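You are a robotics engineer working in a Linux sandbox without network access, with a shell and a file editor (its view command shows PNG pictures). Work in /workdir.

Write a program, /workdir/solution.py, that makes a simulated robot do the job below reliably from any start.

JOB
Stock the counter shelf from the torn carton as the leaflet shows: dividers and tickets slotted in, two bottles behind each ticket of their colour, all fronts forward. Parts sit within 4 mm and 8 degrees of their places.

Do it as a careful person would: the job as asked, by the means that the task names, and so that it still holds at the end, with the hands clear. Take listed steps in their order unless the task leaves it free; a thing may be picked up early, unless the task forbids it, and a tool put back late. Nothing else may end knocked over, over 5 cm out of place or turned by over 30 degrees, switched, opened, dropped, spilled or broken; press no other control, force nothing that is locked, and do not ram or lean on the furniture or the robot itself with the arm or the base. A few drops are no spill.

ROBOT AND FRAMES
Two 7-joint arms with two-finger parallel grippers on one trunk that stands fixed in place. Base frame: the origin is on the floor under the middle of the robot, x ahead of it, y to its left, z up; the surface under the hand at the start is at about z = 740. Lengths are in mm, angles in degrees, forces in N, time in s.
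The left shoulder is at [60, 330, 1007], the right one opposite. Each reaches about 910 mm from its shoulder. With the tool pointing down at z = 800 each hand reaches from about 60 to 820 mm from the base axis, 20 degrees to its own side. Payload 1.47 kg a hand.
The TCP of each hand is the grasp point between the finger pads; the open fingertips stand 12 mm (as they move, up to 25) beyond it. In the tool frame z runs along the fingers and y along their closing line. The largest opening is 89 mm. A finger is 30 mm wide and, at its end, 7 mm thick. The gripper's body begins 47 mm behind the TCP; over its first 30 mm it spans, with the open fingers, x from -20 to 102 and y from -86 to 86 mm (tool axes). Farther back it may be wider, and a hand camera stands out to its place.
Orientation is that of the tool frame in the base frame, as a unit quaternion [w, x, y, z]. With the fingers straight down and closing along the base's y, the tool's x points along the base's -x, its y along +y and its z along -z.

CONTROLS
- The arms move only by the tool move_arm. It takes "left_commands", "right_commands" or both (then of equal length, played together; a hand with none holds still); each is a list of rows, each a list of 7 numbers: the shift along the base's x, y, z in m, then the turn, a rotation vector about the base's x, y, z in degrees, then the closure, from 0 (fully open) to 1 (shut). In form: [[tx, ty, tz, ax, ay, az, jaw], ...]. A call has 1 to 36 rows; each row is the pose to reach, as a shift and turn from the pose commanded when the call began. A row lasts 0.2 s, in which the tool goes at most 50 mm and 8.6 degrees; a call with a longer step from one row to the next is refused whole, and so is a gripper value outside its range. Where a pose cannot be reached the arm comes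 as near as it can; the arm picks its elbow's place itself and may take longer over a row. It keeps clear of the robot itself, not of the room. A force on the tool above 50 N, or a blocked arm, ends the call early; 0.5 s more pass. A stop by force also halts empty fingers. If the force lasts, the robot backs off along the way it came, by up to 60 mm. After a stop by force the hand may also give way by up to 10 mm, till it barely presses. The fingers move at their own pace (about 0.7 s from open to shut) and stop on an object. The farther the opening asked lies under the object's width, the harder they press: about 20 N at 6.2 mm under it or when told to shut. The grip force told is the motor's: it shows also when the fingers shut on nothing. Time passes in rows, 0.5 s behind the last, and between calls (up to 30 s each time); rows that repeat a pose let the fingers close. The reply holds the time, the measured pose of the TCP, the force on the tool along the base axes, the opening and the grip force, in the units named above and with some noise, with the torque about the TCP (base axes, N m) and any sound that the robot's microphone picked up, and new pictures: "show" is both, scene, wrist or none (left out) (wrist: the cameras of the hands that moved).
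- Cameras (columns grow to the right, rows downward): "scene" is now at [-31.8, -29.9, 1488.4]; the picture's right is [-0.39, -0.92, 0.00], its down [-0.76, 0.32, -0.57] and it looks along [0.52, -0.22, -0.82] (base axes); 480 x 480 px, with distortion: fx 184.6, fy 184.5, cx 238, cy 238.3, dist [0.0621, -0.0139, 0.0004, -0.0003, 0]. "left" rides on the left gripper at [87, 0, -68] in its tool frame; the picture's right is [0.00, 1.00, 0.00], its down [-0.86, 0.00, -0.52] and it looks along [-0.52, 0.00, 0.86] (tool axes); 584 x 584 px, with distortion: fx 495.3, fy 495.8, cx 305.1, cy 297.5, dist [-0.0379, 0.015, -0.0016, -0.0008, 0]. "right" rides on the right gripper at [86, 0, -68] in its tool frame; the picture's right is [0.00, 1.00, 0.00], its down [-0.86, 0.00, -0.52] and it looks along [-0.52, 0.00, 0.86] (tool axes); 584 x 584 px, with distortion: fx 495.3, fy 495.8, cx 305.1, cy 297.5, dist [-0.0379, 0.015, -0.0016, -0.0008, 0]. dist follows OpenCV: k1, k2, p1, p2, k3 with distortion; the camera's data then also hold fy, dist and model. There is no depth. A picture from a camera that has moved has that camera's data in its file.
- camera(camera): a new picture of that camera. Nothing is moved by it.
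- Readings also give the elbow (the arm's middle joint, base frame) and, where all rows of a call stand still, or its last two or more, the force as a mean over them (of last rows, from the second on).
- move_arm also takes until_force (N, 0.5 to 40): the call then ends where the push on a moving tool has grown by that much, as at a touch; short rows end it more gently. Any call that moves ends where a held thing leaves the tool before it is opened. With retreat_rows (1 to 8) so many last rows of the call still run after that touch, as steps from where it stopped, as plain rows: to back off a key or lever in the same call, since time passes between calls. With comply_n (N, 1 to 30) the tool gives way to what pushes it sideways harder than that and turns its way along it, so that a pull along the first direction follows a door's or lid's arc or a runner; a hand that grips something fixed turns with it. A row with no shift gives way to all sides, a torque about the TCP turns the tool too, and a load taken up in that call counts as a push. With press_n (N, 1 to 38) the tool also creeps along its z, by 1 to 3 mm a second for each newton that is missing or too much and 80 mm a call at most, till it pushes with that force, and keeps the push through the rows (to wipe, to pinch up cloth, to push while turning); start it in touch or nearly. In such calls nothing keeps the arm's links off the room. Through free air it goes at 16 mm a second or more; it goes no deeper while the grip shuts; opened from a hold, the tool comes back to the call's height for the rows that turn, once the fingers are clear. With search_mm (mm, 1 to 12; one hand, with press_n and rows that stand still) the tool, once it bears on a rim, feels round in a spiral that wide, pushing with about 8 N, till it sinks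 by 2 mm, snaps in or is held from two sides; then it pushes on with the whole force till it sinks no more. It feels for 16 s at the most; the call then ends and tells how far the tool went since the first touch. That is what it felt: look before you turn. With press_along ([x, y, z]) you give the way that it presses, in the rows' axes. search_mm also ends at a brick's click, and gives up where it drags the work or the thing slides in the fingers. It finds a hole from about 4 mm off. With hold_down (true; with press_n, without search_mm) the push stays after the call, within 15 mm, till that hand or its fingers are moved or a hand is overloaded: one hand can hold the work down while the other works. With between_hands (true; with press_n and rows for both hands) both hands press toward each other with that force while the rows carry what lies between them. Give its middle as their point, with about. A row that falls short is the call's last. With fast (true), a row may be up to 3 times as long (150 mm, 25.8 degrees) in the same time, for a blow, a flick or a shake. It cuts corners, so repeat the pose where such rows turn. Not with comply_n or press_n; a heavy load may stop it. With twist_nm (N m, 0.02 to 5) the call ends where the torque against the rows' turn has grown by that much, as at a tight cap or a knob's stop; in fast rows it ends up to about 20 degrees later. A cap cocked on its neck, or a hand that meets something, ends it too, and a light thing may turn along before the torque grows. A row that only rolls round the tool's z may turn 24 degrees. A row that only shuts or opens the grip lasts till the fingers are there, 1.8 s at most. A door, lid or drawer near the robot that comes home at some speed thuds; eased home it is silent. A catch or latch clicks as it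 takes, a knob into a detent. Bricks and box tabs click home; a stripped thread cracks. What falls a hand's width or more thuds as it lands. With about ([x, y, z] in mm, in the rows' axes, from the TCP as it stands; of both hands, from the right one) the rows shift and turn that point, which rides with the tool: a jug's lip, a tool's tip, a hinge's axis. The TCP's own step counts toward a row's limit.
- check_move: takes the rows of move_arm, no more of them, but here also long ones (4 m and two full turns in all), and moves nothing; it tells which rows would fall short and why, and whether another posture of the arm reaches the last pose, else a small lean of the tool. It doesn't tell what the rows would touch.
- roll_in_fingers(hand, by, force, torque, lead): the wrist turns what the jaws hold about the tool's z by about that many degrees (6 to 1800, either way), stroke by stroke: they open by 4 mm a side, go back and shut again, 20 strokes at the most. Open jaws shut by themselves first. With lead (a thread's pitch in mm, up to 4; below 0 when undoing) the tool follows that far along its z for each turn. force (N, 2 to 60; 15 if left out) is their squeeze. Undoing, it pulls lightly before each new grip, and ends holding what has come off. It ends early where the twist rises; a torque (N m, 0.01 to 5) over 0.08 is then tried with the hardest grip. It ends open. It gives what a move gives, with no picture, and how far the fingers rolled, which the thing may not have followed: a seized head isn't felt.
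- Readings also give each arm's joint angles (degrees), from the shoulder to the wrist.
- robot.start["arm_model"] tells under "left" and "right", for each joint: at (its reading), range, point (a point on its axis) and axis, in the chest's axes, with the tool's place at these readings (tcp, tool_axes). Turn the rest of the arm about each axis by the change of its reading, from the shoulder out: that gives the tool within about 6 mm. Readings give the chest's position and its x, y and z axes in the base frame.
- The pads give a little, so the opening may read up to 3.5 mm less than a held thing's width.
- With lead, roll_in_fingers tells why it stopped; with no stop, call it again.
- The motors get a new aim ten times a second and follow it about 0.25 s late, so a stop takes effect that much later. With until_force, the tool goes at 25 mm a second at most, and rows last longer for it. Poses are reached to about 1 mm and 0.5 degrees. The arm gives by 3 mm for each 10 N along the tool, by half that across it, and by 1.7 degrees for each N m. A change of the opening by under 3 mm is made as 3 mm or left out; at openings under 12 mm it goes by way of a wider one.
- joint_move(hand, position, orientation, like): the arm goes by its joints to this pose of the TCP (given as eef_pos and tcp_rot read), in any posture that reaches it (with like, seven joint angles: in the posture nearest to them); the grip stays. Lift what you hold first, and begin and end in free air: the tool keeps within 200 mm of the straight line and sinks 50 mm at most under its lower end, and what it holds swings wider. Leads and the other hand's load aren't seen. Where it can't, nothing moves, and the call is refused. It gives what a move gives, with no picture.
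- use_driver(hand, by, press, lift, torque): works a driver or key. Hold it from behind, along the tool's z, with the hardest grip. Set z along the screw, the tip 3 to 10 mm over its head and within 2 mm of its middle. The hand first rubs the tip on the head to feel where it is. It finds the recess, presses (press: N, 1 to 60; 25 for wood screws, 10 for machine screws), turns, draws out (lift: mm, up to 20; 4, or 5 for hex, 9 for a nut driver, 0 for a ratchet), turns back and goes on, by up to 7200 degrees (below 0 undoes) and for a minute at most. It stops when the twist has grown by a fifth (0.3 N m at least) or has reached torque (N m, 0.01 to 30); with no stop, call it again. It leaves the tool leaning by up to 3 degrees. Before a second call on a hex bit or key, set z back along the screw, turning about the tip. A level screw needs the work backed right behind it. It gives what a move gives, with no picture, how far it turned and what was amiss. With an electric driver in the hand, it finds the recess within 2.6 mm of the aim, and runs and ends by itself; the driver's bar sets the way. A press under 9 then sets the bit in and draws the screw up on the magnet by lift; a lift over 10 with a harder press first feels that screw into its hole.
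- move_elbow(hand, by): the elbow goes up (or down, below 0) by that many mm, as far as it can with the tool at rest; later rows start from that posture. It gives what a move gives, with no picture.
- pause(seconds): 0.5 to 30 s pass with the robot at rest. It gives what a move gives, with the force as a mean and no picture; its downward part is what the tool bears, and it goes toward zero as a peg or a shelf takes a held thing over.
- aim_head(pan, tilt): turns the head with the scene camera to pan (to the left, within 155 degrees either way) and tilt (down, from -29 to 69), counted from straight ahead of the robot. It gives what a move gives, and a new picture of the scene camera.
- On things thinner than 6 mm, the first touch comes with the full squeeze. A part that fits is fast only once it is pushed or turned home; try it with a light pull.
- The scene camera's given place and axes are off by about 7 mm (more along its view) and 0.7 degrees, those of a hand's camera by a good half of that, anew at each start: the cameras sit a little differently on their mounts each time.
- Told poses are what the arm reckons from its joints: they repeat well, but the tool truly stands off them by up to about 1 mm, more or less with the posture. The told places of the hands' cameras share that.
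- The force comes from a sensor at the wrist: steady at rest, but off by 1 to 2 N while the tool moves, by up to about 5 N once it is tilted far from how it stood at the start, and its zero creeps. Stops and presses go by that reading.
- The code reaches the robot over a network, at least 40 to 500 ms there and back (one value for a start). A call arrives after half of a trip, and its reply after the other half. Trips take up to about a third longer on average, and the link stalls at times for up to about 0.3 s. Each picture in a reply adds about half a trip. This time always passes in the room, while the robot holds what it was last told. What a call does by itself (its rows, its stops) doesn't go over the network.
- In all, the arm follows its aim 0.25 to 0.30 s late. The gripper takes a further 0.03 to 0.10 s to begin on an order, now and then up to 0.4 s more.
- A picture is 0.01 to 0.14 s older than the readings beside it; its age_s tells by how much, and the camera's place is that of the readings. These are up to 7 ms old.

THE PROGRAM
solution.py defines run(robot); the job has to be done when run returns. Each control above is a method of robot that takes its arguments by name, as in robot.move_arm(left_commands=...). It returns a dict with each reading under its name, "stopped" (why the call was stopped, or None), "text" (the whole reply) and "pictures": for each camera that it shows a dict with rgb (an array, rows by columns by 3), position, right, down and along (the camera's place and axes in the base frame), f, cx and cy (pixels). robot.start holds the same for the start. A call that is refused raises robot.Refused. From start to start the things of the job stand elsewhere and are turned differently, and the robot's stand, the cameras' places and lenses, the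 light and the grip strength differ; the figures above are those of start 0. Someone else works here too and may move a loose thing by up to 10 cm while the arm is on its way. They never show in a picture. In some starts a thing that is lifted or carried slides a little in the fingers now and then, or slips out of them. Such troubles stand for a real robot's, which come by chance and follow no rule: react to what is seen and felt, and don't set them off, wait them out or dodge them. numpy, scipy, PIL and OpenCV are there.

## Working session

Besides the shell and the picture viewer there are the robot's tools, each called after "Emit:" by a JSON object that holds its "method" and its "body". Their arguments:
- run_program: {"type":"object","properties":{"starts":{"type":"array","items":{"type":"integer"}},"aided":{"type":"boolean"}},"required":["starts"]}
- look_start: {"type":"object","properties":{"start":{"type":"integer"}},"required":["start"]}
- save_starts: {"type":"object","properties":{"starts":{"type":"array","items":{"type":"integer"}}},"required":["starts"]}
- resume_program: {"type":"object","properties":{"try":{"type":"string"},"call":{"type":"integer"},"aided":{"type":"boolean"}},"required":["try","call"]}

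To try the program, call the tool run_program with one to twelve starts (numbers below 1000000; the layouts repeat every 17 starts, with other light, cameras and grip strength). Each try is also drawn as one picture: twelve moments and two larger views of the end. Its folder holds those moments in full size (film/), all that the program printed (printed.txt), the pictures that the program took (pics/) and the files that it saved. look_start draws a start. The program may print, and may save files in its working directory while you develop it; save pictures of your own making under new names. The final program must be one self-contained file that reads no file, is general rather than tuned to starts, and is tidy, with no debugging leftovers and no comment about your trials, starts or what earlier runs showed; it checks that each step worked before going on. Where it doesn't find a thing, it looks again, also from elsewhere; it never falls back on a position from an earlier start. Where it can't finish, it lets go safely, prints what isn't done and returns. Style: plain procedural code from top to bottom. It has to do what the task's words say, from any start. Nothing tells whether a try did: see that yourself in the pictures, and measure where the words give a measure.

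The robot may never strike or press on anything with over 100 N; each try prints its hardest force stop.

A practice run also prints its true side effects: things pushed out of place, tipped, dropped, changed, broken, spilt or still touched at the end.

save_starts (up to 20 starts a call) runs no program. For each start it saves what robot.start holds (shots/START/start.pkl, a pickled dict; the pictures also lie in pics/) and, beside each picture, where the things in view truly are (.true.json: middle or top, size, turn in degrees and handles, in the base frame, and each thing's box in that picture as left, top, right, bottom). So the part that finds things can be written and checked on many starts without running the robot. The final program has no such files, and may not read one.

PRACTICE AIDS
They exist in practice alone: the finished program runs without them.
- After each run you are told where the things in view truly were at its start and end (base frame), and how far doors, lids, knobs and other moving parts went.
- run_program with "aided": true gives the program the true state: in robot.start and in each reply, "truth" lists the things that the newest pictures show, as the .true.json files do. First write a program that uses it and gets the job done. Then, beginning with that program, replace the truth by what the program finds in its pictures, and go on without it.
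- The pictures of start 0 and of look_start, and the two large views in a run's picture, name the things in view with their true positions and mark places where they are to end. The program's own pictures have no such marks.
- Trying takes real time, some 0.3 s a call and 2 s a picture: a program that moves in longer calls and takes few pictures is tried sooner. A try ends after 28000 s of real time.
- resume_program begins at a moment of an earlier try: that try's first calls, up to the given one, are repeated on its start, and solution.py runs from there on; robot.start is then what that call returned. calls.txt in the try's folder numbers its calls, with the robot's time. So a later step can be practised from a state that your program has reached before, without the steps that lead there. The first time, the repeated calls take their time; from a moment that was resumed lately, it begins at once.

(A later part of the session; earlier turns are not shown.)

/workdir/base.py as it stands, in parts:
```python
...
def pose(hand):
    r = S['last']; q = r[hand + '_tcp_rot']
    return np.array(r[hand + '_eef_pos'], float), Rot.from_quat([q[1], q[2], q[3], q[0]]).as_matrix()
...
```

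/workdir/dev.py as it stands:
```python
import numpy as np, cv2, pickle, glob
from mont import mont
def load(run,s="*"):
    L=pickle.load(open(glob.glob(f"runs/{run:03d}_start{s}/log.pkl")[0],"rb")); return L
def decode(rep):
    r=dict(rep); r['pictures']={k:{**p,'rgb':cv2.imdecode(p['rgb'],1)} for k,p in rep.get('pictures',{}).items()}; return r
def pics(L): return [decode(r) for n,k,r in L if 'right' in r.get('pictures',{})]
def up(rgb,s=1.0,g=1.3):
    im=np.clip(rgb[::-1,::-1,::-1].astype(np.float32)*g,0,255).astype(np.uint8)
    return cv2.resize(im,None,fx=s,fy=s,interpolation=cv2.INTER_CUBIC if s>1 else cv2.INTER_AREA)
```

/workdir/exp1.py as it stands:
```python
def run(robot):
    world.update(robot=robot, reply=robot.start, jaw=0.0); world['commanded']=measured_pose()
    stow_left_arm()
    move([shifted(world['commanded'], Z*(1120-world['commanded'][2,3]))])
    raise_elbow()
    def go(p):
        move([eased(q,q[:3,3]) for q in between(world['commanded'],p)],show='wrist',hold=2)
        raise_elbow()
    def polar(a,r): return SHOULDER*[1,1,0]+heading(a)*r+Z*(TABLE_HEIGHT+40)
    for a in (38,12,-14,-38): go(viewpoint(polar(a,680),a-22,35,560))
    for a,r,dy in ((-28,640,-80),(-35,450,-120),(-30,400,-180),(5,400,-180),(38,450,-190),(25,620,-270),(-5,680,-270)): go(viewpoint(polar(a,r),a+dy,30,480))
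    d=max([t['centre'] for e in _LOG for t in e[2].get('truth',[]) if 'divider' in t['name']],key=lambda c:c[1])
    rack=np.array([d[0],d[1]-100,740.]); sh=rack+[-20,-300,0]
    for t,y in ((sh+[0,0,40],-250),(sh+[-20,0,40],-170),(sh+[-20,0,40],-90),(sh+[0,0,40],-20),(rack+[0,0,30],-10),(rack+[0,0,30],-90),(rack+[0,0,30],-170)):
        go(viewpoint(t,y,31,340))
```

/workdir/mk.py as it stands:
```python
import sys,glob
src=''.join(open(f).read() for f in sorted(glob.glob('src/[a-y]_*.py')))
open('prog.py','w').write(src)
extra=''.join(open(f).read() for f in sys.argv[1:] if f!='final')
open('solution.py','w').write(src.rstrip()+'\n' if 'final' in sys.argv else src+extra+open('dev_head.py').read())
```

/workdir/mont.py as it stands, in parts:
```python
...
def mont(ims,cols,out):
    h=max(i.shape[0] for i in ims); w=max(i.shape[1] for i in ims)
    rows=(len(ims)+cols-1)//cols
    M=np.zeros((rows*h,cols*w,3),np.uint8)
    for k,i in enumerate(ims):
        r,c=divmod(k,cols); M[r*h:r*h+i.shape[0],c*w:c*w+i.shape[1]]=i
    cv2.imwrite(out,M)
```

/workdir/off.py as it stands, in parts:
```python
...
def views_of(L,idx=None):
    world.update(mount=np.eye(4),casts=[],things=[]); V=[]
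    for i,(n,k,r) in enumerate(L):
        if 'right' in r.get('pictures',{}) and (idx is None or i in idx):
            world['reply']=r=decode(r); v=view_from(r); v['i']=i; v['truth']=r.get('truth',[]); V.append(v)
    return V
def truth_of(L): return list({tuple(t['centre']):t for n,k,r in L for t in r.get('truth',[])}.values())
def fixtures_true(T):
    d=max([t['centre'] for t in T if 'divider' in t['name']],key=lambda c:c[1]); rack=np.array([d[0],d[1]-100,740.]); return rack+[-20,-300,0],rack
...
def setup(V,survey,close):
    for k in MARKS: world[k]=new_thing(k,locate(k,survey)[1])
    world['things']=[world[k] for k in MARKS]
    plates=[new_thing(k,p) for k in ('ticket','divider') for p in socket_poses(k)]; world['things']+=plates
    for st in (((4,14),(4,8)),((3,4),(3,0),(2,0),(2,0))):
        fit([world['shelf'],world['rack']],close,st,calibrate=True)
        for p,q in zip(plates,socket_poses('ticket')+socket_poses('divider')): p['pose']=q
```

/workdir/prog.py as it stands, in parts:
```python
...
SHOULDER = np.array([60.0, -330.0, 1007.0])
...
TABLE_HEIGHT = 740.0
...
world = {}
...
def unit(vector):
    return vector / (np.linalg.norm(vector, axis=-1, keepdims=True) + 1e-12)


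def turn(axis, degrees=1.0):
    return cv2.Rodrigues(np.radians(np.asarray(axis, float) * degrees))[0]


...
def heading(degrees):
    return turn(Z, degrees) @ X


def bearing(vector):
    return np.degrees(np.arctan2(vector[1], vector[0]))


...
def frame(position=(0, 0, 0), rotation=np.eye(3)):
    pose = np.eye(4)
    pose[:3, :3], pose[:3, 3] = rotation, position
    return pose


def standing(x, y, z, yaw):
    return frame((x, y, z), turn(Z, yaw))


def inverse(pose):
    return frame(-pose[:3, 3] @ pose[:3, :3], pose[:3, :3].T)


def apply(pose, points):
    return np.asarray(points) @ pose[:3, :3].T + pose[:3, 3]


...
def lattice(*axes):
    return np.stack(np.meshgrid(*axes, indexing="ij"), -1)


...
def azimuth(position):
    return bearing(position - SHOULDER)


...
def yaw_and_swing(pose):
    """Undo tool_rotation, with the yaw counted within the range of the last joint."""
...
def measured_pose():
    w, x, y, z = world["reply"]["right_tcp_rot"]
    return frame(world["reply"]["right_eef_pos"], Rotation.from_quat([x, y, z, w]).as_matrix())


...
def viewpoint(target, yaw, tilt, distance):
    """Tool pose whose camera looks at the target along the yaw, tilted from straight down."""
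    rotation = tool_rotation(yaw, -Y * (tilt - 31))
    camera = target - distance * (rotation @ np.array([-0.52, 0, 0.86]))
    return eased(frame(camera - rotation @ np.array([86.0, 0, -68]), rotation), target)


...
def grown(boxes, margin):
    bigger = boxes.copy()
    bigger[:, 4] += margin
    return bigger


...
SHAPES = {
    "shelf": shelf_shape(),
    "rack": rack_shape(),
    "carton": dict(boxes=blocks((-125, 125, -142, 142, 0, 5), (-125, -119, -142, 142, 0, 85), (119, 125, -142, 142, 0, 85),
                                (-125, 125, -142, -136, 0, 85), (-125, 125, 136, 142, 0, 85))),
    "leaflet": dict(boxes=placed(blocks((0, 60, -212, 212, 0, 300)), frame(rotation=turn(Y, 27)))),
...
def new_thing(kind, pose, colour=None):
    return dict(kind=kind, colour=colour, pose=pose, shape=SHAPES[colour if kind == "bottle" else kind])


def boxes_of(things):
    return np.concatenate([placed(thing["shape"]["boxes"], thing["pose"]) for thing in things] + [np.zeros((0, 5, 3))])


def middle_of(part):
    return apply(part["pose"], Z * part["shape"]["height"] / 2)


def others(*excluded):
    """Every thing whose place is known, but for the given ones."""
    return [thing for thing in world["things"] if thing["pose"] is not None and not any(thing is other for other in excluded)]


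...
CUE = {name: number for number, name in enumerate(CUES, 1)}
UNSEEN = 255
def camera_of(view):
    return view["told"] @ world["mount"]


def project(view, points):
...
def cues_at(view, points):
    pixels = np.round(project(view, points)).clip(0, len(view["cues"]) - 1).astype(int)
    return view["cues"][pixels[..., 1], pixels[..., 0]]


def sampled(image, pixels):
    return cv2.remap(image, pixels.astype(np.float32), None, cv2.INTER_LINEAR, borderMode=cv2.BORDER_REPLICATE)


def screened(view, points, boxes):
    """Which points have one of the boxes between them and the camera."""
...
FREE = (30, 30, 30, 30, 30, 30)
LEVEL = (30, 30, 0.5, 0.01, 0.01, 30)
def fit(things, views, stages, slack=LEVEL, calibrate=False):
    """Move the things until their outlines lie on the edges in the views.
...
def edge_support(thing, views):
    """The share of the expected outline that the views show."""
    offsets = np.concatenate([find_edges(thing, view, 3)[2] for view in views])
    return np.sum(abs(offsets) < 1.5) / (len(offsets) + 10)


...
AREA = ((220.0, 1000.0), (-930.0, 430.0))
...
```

View /workdir/v/a.png

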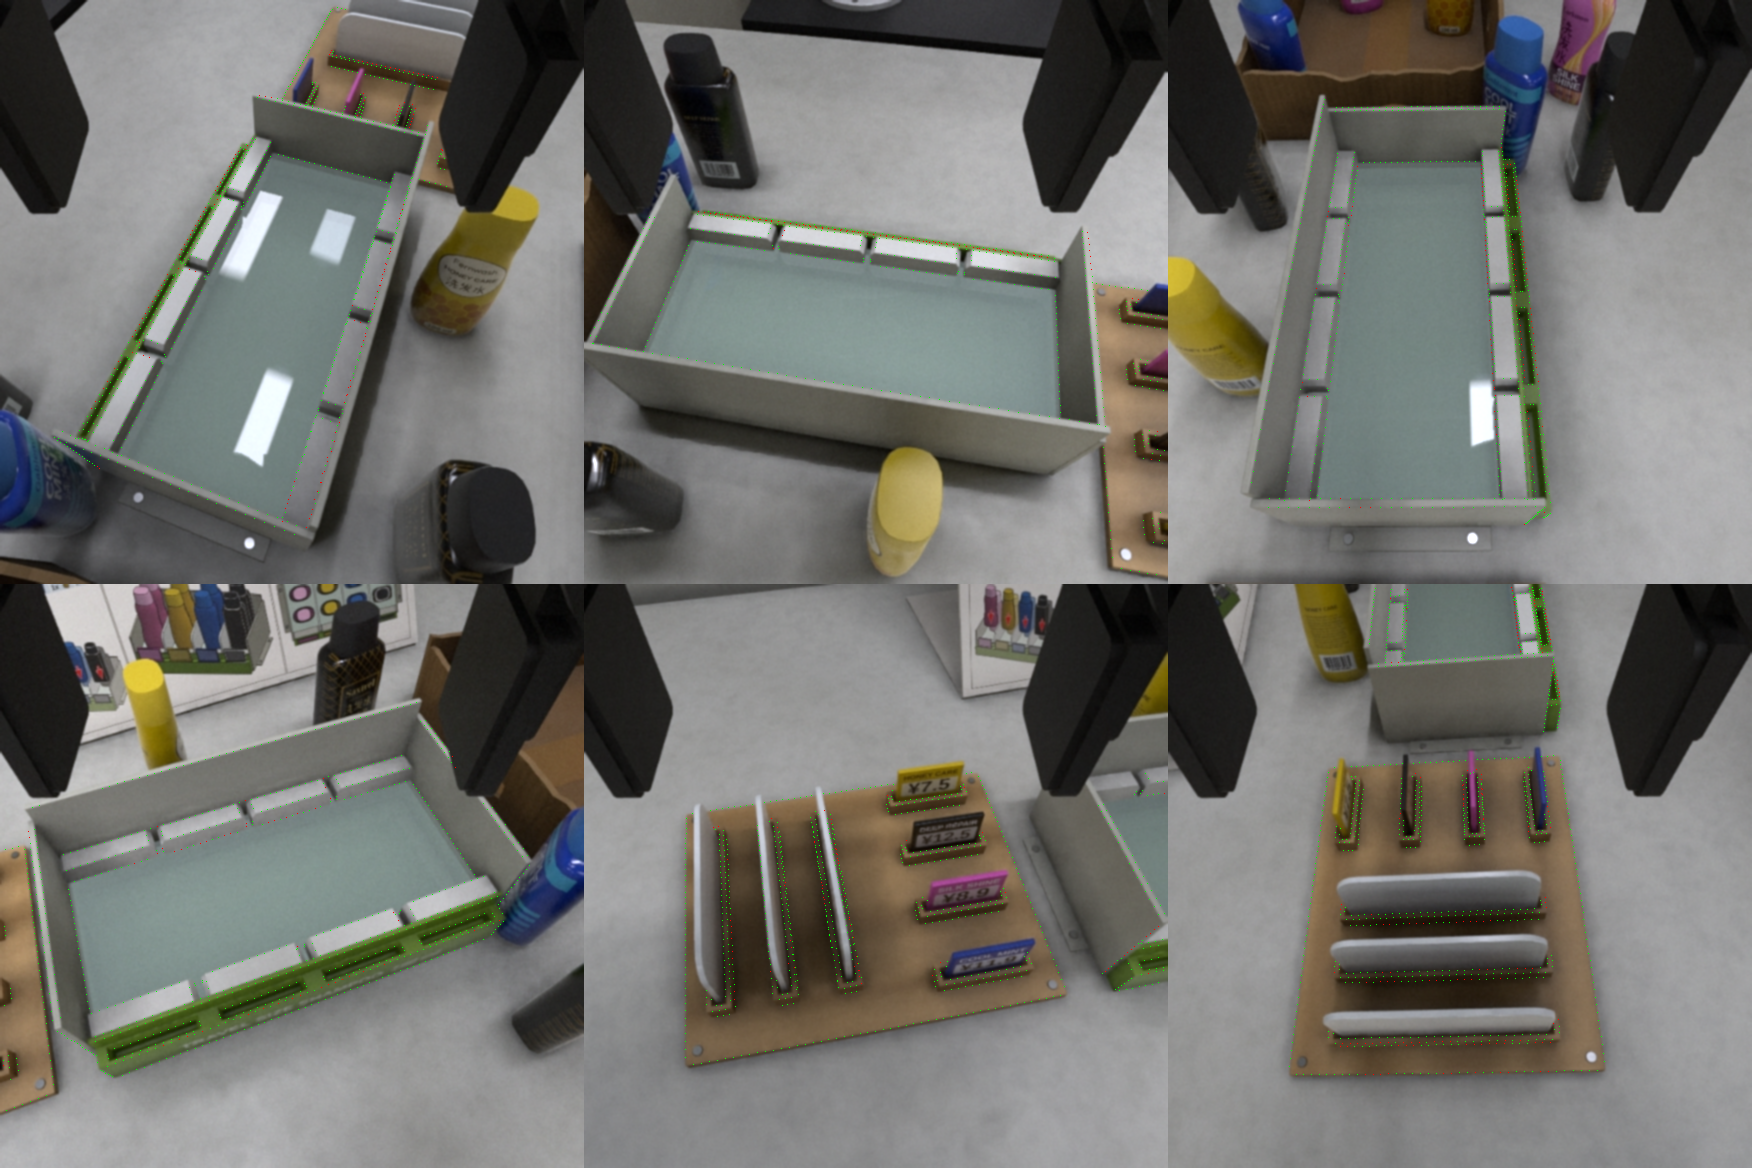

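```bash
cd /workdir && cat > src/e_parts.py <<'E'

# ------------------------------------------------------------------ finding the parts

VOXEL = 6.0
ROUGH = ((6, 8), (5, 0), (3, 0))
FINE = ((3, 0), (2, 0), (2, 0))


def within(points, boxes):
    local = np.einsum("bij,nbj->nbi", boxes[:, :3], points[:, None] - boxes[:, 3])
    return (abs(local) <= boxes[:, 4]).all(2).any(1)


def floor_under(point):
    """The height of the table, or of the floor of the shelf or the carton, under a point."""
    for kind in ("shelf", "carton", "rack"):
        half = SHAPES[kind]["boxes"][0, 4]
        if world[kind]["pose"] is not None and (abs(apply(inverse(world[kind]["pose"]), point)[:2]) < half[:2]).all():
            return world["shelf"]["pose"][2, 3] + 2 * half[2]
    return world["shelf"]["pose"][2, 3]


def tilt_of(pose):
    return np.degrees(np.arccos(np.clip(pose[2, 2], -1, 1)))


def showing(part, views, most=6):
    """The nearest few views that have the part in the picture."""
    ends = apply(part["pose"], np.outer((0.3, 0.6, 0.9), Z) * part["shape"]["height"])
    good = [view for view in views if np.sum(cues_at(view, ends) != UNSEEN) >= 2]
    return sorted(good, key=lambda view: np.linalg.norm(view["told"][:3, 3] - ends[1]))[:most]


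def colour_support(part, views):
    """The share of the part's visible skin that has its colour."""
    skin = part["shape"]["middles"][1:-1, ::2].reshape(-1, 3) * (0.85, 0.85, 1)
    normals = part["shape"]["normals"][1:-1, ::2].reshape(-1, 3)
    agree = []
    for view in views:
        eye = apply(inverse(part["pose"]), camera_of(view)[:3, 3])
        points = apply(part["pose"], skin[np.sum(unit(eye - skin) * normals, 1) > 0.15])
        points = points[~screened(view, points, boxes_of(others(part)))]
        cues = cues_at(view, points)
        agree += list(cues[cues != UNSEEN] == CUE[part["colour"] or "grey"])
    return np.sum(agree) / (len(agree) + 5)


def likeness(part, views):
    """From 0 to 1, how well the views bear out the part at its pose."""
    if not views:
        return 0.0
    return edge_support(part, views) * min(1.0, colour_support(part, views) / (0.25 if part["kind"] == "ticket" else 0.45))


def best_fit(part, guesses, views, slack):
    """Fit the part from each guessed pose and leave it at the best. Returns its likeness there."""
    tried = []
    for guess in guesses:
        part["pose"] = guess
        near = showing(part, views)
        if near:
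            fit([part], near, ROUGH, slack)
            tried.append((likeness(part, near), part["pose"], near))
    if not tried:
        return 0.0
    _, part["pose"], near = max(tried, key=lambda entry: entry[0])
    fit([part], near, FINE, slack)
    return likeness(part, near)


def voxels_of(views):
    """The points over the table, with the cue that each view sees there."""
    points = lattice(*(np.arange(low, high, VOXEL) for low, high in AREA), TABLE_HEIGHT + np.arange(3, 200, VOXEL)).astype(np.float32)
    return points, np.array([cues_at(view, points) for view in views])


def cloud_of(part, views, voxels):
    """For each voxel that no known thing fills, how surely the views show the part's colour there."""
    points, cues = voxels
    cloud = np.zeros(points.shape[:3], np.float32)
    likely = (cues == CUE[part["colour"]]).sum(0) >= np.maximum(2, 0.3 * (cues != UNSEEN).sum(0))
    known = boxes_of(others(part))
    spots = np.argwhere(likely)
    for piece in np.array_split(spots, len(spots) // 3000 + 1):
        index = tuple(piece.T)
        seen = np.array([cue[index] for cue in cues])
        counts = np.array([~screened(view, points[index], known) for view in views]) & (seen != UNSEEN)
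        share = np.sum(counts & (seen == CUE[part["colour"]]), 0) / (counts.sum(0) + 0.7)
        cloud[index] = share * ~within(points[index], grown(boxes_of(others(part, world["shelf"], world["rack"], world["carton"])), 5))
    return cloud


def best_rod(cloud, points):
    """The middle and direction of the bottle-long line that runs through the most of the cloud."""
    smooth = ndimage.gaussian_filter(cloud, 1.0)
    spots = np.argwhere(smooth > 0.25)
    if not len(spots):
        return None
    best = (0.0, None, None)
    for tilt in range(0, 91, 15):
        for way in np.linspace(0, 360, 1 + int(24 * np.sin(np.radians(tilt))), endpoint=False):
            direction = turn(heading(way), tilt) @ Z
            line = spots[:, None] + np.outer(np.linspace(-50, 50, 9), direction) / VOXEL
            score = ndimage.map_coordinates(smooth, line.T, order=1).mean(0)
            if score.max() > best[0]:
                best = (score.max(), points[tuple(spots[score.argmax()])].astype(float), direction)
    return best[1:] if best[0] > 0.2 else None


def search_bottle(part, views, voxels):
    """Look for a bottle of the part's colour that is not known yet, standing or not."""
    cloud, points = cloud_of(part, views, voxels), voxels[0]
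    for _ in range(5):
        rod = best_rod(cloud, points)
        if rod is None:
            break
        middle, direction = rod
        if direction[2] > 0.8:
            foot = middle + direction * (floor_under(middle) + 90 - middle[2]) / direction[2]
            if best_fit(part, [standing(*foot[:2], floor_under(foot), yaw) for yaw in (0, 60, 120)], views, LEVEL) > 0.6:
                return True
        across = unit(np.cross(direction, Z + 0.01 * X))
        guesses = [frame(middle - way * direction * 67, turn(direction, roll) @ np.c_[across, np.cross(way * direction, across), way * direction])
                   for way in (1, -1) for roll in (0, 60, 120)]
        if best_fit(part, guesses, views, FREE) > 0.55:
            return True
        offset = points - middle
        cloud[np.linalg.norm(offset - (offset @ direction).clip(-50, 50)[..., None] * direction, axis=-1) < 22] = 0
    part["pose"] = None
    return False

E
python3 mk.py exp1.py && cat > t1.py <<'E'
from off import *
import sys
for s in map(int,sys.argv[1:]):
    L=load(9,s); V=views_of(L); T=truth_of(L); sh,rk=fixtures_true(T); 
    setup(V,V[1:12],V[12:19]); t0=time.time(); off=world['shelf']['pose'][:3,3]-sh
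    vox=voxels_of(V[1:12]); t1=time.time(); o=[]
    for c in ('pink','yellow','blue','black')*2+('black','pink'):
        b=new_thing('bottle',None,c); world['things'].append(b)
        if search_bottle(b,V[1:12],vox):
            m=middle_of(b)-off; t=min([t for t in T if 'shamp' in t['name']],key=lambda t:np.linalg.norm(m-t['centre'])); N=showing(b,V[1:12])
            o.append(f"{c} {np.round(m-t['centre']).astype(int).tolist()} y{(bearing(b['pose'][:3,0])-t['yaw']+90)%180-90:.0f} t{tilt_of(b['pose']):.0f} n{len(N)} e{edge_support(b,N):.2f} c{colour_support(b,N):.2f}")
        else: o.append(c+' none')
    print(s,round(t1-t0,1),round(time.time()-t1,1),' | '.join(o))
E
python3 t1.py 2 6 7 9 12 16
```

```text
2 0.5 25.5 pink [0, 0, 1] y-1 t0 n5 e0.87 c0.90 | yellow [0, 1, 0] y1 t0 n4 e0.92 c0.90 | blue [8, -23, 9] y-7 t43 n3 e0.61 c0.83 | black none | pink [-1, 0, 1] y-3 t0 n3 e0.93 c0.94 | yellow [-1, 0, 0] y-1 t0 n6 e0.88 c0.77 | blue [0, -1, 0] y-1 t0 n4 e0.92 c0.81 | black none | black none | pink [107, 135, -6] y-85 t32 n2 e0.61 c0.42
6 0.4 20.6 pink [0, -1, 0] y1 t0 n5 e0.87 c0.85 | yellow [1, 0, 1] y-2 t0 n5 e0.92 c0.61 | blue [0, 0, 1] y1 t0 n6 e0.84 c0.85 | black none | pink [0, 1, 1] y-2 t0 n4 e0.92 c0.95 | yellow [0, 0, 0] y-1 t0 n6 e0.85 c0.66 | blue [0, 0, 1] y1 t0 n5 e0.84 c0.83 | black none | black none | pink none
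7 0.4 24.9 pink [-1, 1, 1] y-1 t0 n6 e0.85 c0.79 | yellow [0, 0, 0] y-2 t0 n4 e0.91 c0.83 | blue [0, 0, 1] y-0 t0 n4 e0.87 c0.84 | black [-187, -44, -28] y80 t90 n3 e0.65 c0.87 | pink [-1, 0, 0] y0 t0 n2 e0.93 c0.77 | yellow [-1, 0, 0] y-5 t0 n4 e0.87 c0.55 | blue [1, -1, 1] y1 t0 n4 e0.90 c0.92 | black [0, 0, 0] y0 t0 n4 e0.85 c0.84 | black none | pink [-4, 0, 18] y-77 t2 n2 e0.56 c0.71
9 0.4 21.4 pink [0, 0, 1] y1 t0 n4 e0.94 c0.95 | yellow [0, 0, 0] y2 t0 n6 e0.89 c0.73 | blue [0, 0, 1] y-1 t0 n3 e0.89 c0.92 | black [0, 0, 0] y-0 t0 n6 e0.85 c0.82 | pink [0, -1, 1] y-2 t0 n4 e0.87 c0.94 | yellow [0, -1, 0] y-2 t0 n4 e0.87 c0.76 | blue [0, 0, 0] y1 t0 n2 e0.92 c0.95 | black none | black none | pink none
12 0.5 17.3 pink [-1, 0, 0] y-1 t0 n4 e0.90 c0.74 | yellow [0, 1, 0] y-3 t0 n6 e0.86 c0.79 | blue [0, 0, 0] y1 t0 n4 e0.86 c0.93 | black [1, -8, 26] y-51 t149 n4 e0.65 c0.45 | pink none | yellow [-1, 0, 0] y-4 t0 n3 e0.84 c0.69 | blue [0, 0, 0] y1 t0 n3 e0.85 c0.84 | black [-1, 0, 0] y0 t0 n6 e0.84 c0.79 | black none | pink none
16 0.4 21.3 pink [0, 0, 0] y0 t0 n3 e0.94 c0.95 | yellow [-1, -1, 0] y1 t0 n5 e0.87 c0.77 | blue [0, 0, 1] y1 t0 n6 e0.91 c0.90 | black none | pink [0, 0, 1] y1 t0 n4 e0.91 c0.77 | yellow [-1, -13, 34] y82 t130 n2 e0.58 c0.66 | blue [0, 0, 0] y-4 t0 n4 e0.92 c0.95 | black none | black none | pink none
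```

```bash
cd /workdir && python3 - <<'E'
s=open('src/e_parts.py').read()
a=s.index('def best_rod')
s=s[:a]+'''def best_rod(cloud, points, tilts):
    """The middle and direction of the bottle-long line that runs through the most of the cloud."""
    thin = ndimage.gaussian_filter(cloud, 1.5) - 0.7 * ndimage.gaussian_filter(cloud, 5.0)
    spots = np.argwhere(thin > 0.1)
    if tilts == [0]:
        spots = spots[abs(points[tuple(spots.T)][:, 2] - TABLE_HEIGHT - 88) < VOXEL]
    best = (0.1, None)
    for tilt in tilts if len(spots) else []:
        for way in np.linspace(0, 360, 1 + int(24 * np.sin(np.radians(tilt))), endpoint=False):
            direction = turn(heading(way), tilt) @ Z
            line = spots[:, None] + np.outer(np.linspace(-48, 48, 9), direction) / VOXEL
            score = ndimage.map_coordinates(thin, line.T, order=1).mean(0)
            if score.max() > best[0]:
                best = (score.max(), (points[tuple(spots[score.argmax()])].astype(float), direction))
    return best[1]


def search_bottle(part, views, voxels, upright):
    """Look for a bottle of the part's colour that is not known yet, upright or in any pose."""
    cloud, points = cloud_of(part, views, voxels), voxels[0]
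    for _ in range(6):
        rod = best_rod(cloud, points, [0] if upright else list(range(0, 91, 15)))
        if rod is None:
            break
        middle, direction = rod
        if upright:
            guesses = [standing(*middle[:2], floor_under(middle), yaw) for yaw in (0, 45, 90, 135)]
        else:
            across = unit(np.cross(direction, Z + 0.01 * X))
            guesses = [frame(middle - axis * 67, turn(axis, roll) @ np.c_[across, np.cross(axis, across), axis])
                       for axis in (direction, -direction) for roll in (0, 60, 120)]
        if best_fit(part, guesses, views, LEVEL if upright else FREE) > SURE:
            return True
        offset = points - middle
        cloud[np.linalg.norm(offset - (offset @ direction).clip(-50, 50)[..., None] * direction, axis=-1) < 18] = 0
    part["pose"] = None
    return False

'''
s=s.replace('FINE = (','SURE = 0.7\nFINE = (')
open('src/e_parts.py','w').write(s)
E
python3 mk.py exp1.py; sed -i 's/search_bottle(b,V\[1:12\],vox)/search_bottle(b,V[1:12],vox,True)/' t1.py; export OMP_NUM_THREADS=1; (python3 t1.py 2 6 7 & python3 t1.py 9 12 16; wait)
```

```text
9 0.6 10.5 pink [0, 0, 1] y1 t0 n4 e0.94 c0.95 | yellow [0, 0, 0] y1 t0 n6 e0.89 c0.73 | blue [0, 0, 0] y1 t0 n2 e0.89 c0.96 | black [0, 0, 0] y-0 t0 n6 e0.85 c0.82 | pink [0, -1, 1] y-2 t0 n4 e0.87 c0.94 | yellow [0, -1, 0] y-2 t0 n4 e0.88 c0.76 | blue [0, 0, 1] y-0 t0 n3 e0.89 c0.92 | black none | black none | pink none
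12 0.4 9.1 pink [0, 0, 0] y-1 t0 n4 e0.90 c0.74 | yellow [0, 1, 0] y-3 t0 n6 e0.86 c0.78 | blue [0, 0, 0] y-1 t0 n4 e0.85 c0.93 | black none | pink none | yellow [-1, 0, 0] y-4 t0 n3 e0.84 c0.68 | blue [0, 0, 0] y1 t0 n3 e0.86 c0.84 | black none | black none | pink none
16 0.4 8.5 pink [0, 0, 0] y0 t0 n3 e0.94 c0.95 | yellow [-1, -1, 0] y1 t0 n5 e0.86 c0.77 | blue [0, 0, 1] y1 t0 n6 e0.91 c0.90 | black [-1, 1, 0] y-1 t0 n2 e0.87 c0.85 | pink [0, 0, 1] y1 t0 n4 e0.91 c0.77 | yellow [0, 0, 1] y4 t0 n3 e0.94 c0.57 | blue [0, 0, 0] y-4 t0 n4 e0.92 c0.95 | black [0, 0, 0] y-1 t0 n3 e0.87 c0.75 | black none | pink none
2 0.5 11.0 pink [0, 0, 1] y-1 t0 n5 e0.86 c0.90 | yellow [0, 1, 0] y2 t0 n4 e0.92 c0.90 | blue [0, -1, 0] y-1 t0 n4 e0.92 c0.81 | black none | pink [-1, 0, 1] y-3 t0 n3 e0.93 c0.94 | yellow [-1, -1, 0] y-1 t0 n6 e0.88 c0.77 | blue [0, 0, 0] y1 t0 n3 e0.91 c0.96 | black none | black none | pink none
6 0.4 9.0 pink [0, -1, 0] y1 t0 n5 e0.87 c0.85 | yellow [0, 0, 0] y-1 t0 n6 e0.85 c0.66 | blue [0, 0, 1] y1 t0 n6 e0.84 c0.85 | black [-1, 0, 0] y0 t0 n4 e0.88 c0.69 | pink [0, 1, 1] y-2 t0 n4 e0.92 c0.96 | yellow [1, 0, 1] y-2 t0 n5 e0.92 c0.61 | blue [0, 0, 1] y1 t0 n5 e0.84 c0.83 | black [0, 0, 0] y1 t0 n3 e0.90 c0.78 | black none | pink none
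7 0.4 10.7 pink [-1, 1, 1] y-1 t0 n6 e0.85 c0.79 | yellow [0, 0, 0] y-2 t0 n4 e0.91 c0.83 | blue [0, 0, 1] y-0 t0 n4 e0.87 c0.84 | black [0, 0, 0] y0 t0 n4 e0.85 c0.84 | pink [-1, 0, 0] y-0 t0 n2 e0.92 c0.77 | yellow [-1, 0, 0] y-5 t0 n4 e0.87 c0.55 | blue [1, -1, 1] y1 t0 n4 e0.90 c0.92 | black none | black none | pink none
```

```bash
cd /workdir && cat > t2.py <<'E'
from off import *
ims=[]
for s in (12,2,9):
    L=load(9,s); V=views_of(L); T=truth_of(L); sh,rk=fixtures_true(T); setup(V,V[1:12],V[12:19]); vox=voxels_of(V[1:12])
    for c in ('black',)+(('pink',) if s==12 else ()):
        b=new_thing('bottle',None,c); cl=cloud_of(b,V[1:12],vox); m=cl[:,:,8:22].mean(2); im=cv2.applyColorMap((m*255).astype(np.uint8),cv2.COLORMAP_JET); im=cv2.resize(im,None,fx=4,fy=4,interpolation=0)
        for t in T:
            if 'shamp' in t['name']: cv2.circle(im,(int((t['centre'][1]+930)/6*4+2),int((t['centre'][0]-220)/6*4+2)),12,(255,255,255),1)
        ims.append(im[::-1,::-1])
mont(ims,2,'v/a.png')
E
python3 t2.py
```

```text
(no output)
```

View /workdir/v/a.png

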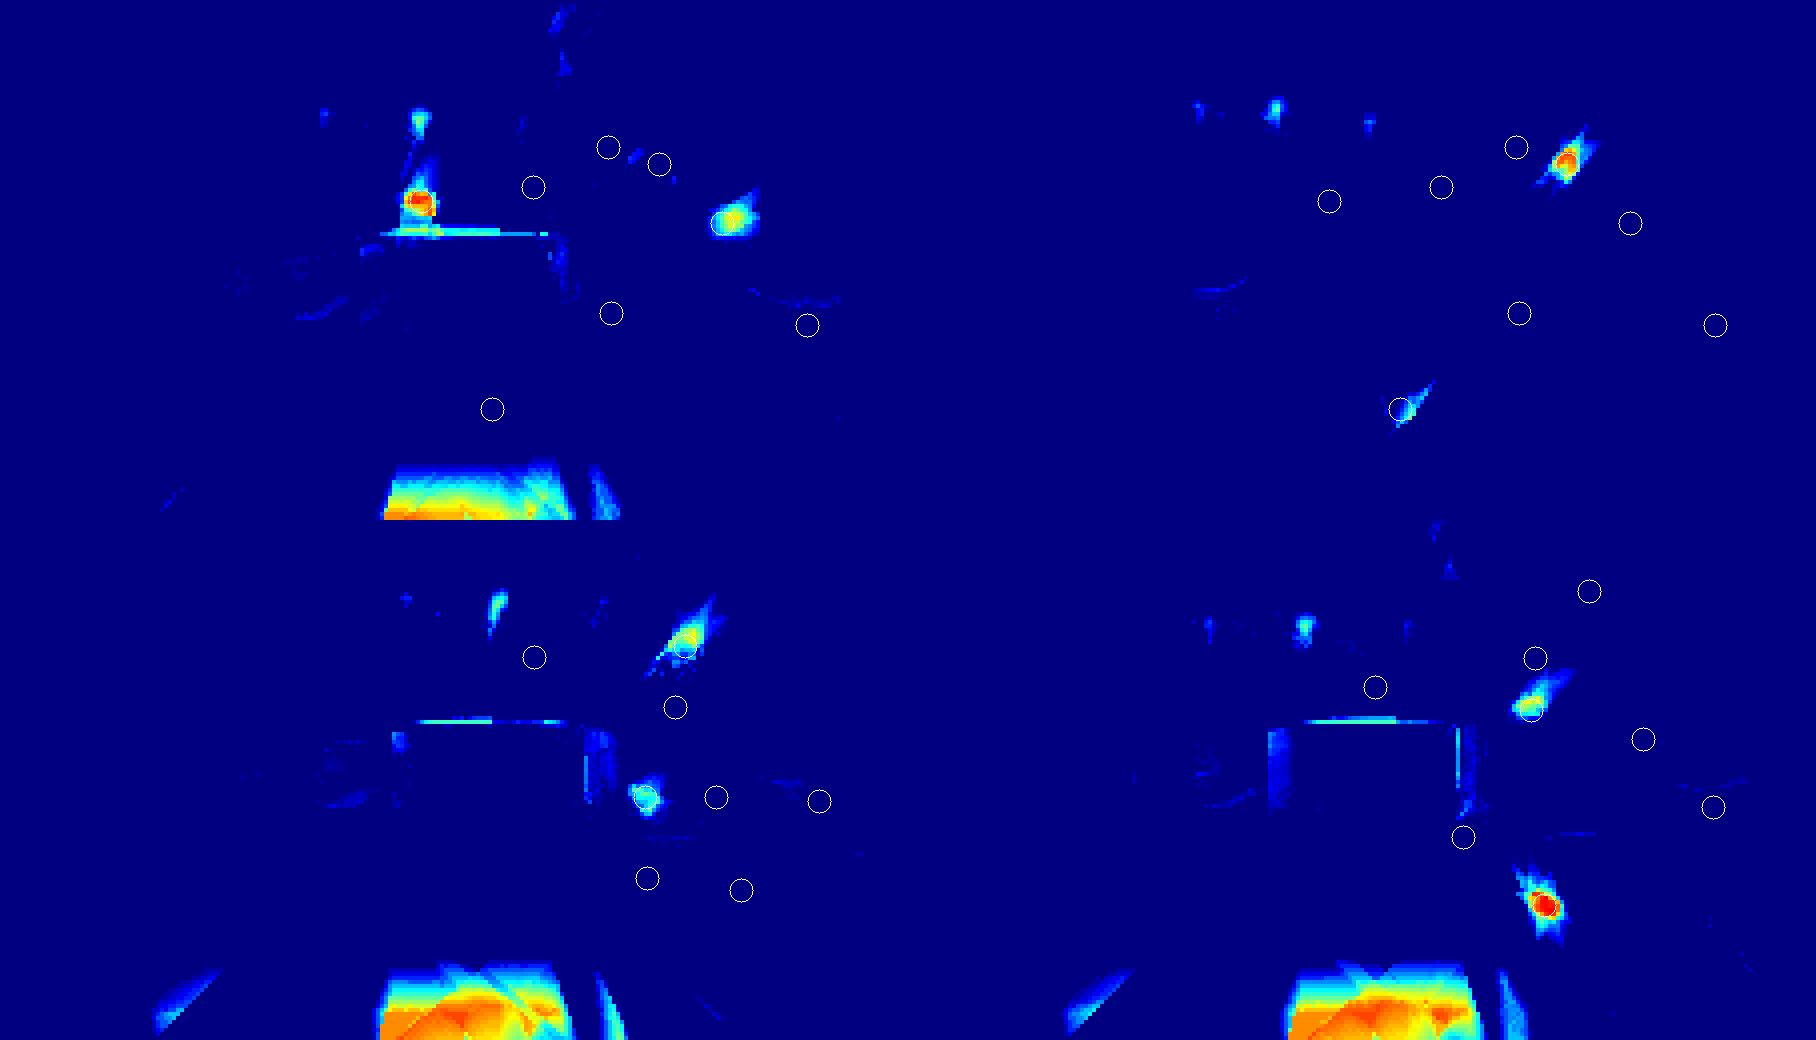

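```bash
cd /workdir && cat > t3.py <<'E'
from off import *
L=load(9,9); v0=views_of(L,[3])[0]; world['reply']=decode(L[3][2]); rel=inverse(measured_pose())@v0['told']
G=lattice(np.arange(260,931,25.),np.arange(-870,300,25.),[740.]).reshape(-1,3); r=np.linalg.norm((G-SHOULDER)[:,:2],axis=1); G=G[(r<900)]
wt=np.where(G[:,1]<0,1,.35)*np.where((G[:,0]>830)&(G[:,1]>-300),.1,1)
def polar(a,r): return SHOULDER*[1,1,0]+heading(a)*r+Z*780
C=[]
for a in range(-50,56,10):
  for r in range(350,751,100):
    for dy in (-25,-60,-90,-120,-180,-240,-270,-300):
      for tilt in (20,30,40):
        p=viewpoint(polar(a,r),a+dy,tilt,540); q=p[:3,3]; y,sw=yaw_and_swing(p); rr=np.linalg.norm((q-SHOULDER)[:2])
        if q[2]<1080 or q[1]<-690 or q[1]>200 or rr<380 or q[0]<280 or not -305<y-azimuth(q)<-20 or np.linalg.norm(sw)>22 or abs(y-a-dy)>60: continue
        v=dict(v0,told=p@rel); s=np.all([cues_at(v,G+Z*z+d)!=UNSEEN for z in (50,135) for d in (Y*20,-Y*20)],0)
        C.append(((a,r,dy,tilt),s,unit(G+Z*90-v['told'][:3,3]),p))
print(len(C))
def val(S):
    M=sum(c[1][:,None,None]*(np.eye(3)-c[2][:,:,None]*c[2][:,None,:]) for c in S); e=np.linalg.eigvalsh(M)[:,0]; n=sum(c[1]*1 for c in S)
    return (wt*(1-np.exp(-e/.25))*(1-np.exp(-n/1.8))).sum()/wt.sum(),n,e
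S=[]
for k in range(14): S.append(max(C[::1],key=lambda c:val(S+[c])[0] if len(S) else c[1]@wt))
for it in range(1):
  for k in range(14): R=S[:k]+S[k+1:]; S[k]=max(C,key=lambda c:val(R+[c])[0])
f,n,e=val(S); print(f,np.percentile(n[wt==1],[1,5,25,50]),np.percentile(e[wt==1],[1,5,25,50]).round(2))
for c in sorted(S,key=lambda c:(-c[0][2],c[0][0])): print(c[0],c[3][:3,3].round(),round(yaw_and_swing(c[3])[0]),yaw_and_swing(c[3])[1].round())
E
time python3 t3.py
```

```text
Traceback (most recent call last):
  File "/workdir/t3.py", line 2, in <module>
    L=load(9,9); v0=views_of(L,[3])[0]; world['reply']=decode(L[3][2]); rel=inverse(measured_pose())@v0['told']
                    ~~~~~~~~~~~~~~~^^^
IndexError: list index out of range

real	0m0.629s
user	0m0.719s
sys	0m0.063s
```

```bash
cd /workdir && sed -i "s/v0=views_of(L,\[3\])\[0\]; world\['reply'\]=decode(L\[3\]\[2\])/v0=views_of(L)[-1]/" t3.py && time python3 t3.py
```

```text
838
0.8925567655085309 [3. 3. 4. 5.] [0.46 0.63 1.03 1.7 ]
(0, 650, -60, 40) [ 583. -110. 1141.] -60 [-0. -9.  0.]
(0, 450, -60, 40) [ 383. -110. 1141.] -60 [-0. -9.  0.]
(30, 550, -60, 40) [ 316.   72. 1141.] -30 [ 0. -9.  0.]
(-10, 350, -90, 40) [ 449. -140. 1141.] -100 [-0. -9.  0.]
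(0, 350, -90, 40) [ 410.  -76. 1141.] -90 [ 0. -9.  0.]
(30, 650, -90, 40) [ 446.  153. 1153.] -61 [12. -4.  0.]
(40, 550, -90, 40) [ 304.  190. 1149.] -50 [ 5. -7.  0.]
(-40, 650, -120, 40) [ 645. -593. 1184.] -161 [17.  9.  0.]
(0, 350, -270, 40) [ 410. -584. 1141.] -270 [ 0. -9.  0.]
(20, 550, -270, 40) [ 632. -378. 1149.] -250 [-5. -7.  0.]
(-40, 450, -300, 20) [ 296. -659. 1206.] -340 [ 0. 11.  0.]
(-30, 650, -300, 20) [ 480. -678. 1197.] -331 [-7.  8.  0.]
(-20, 750, -300, 30) [ 564. -669. 1165.] -320 [-10.  -2.   0.]
(-10, 450, -300, 40) [ 340. -603. 1141.] -310 [ 0. -9.  0.]
real	0m35.316s
user	0m35.011s
sys	0m0.109s
```

```bash
cd /workdir && cat > t2.py <<'E'
from off import *
ims=[]
for s in (7,16,9):
    L=load(9,s); V=views_of(L); G=lattice(np.arange(1300,0,-2.5),np.arange(600,-1100,-2.5),[740.])[:,:,0]; st=[]
    for v in V[1:12]:
        c=sampled(v['rgb'],project(v,G)); c[cues_at(v,G)==UNSEEN]=np.nan; st.append(c)
    im=np.nan_to_num(np.nanmedian(st,0))[...,::-1]*150; im=np.ascontiguousarray(im.clip(0,255).astype(np.uint8))
    for x in range(200,1300,200): cv2.putText(im,'-'+str(x),(0,int((1300-x)/2.5)+4),0,.45,(0,0,255)); cv2.line(im,(0,int((1300-x)/2.5)),(680,int((1300-x)/2.5)),(0,0,120))
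    for y in range(-1000,600,200): cv2.putText(im,str(y),(int((600-y)/2.5),515),0,.45,(0,0,255)); cv2.line(im,(int((600-y)/2.5),0),(int((600-y)/2.5),520),(0,0,120))
    ims.append(im)
mont(ims,3,'v/a.png')
E
python3 t2.py 2>/dev/null
```

```text
(no output)
```

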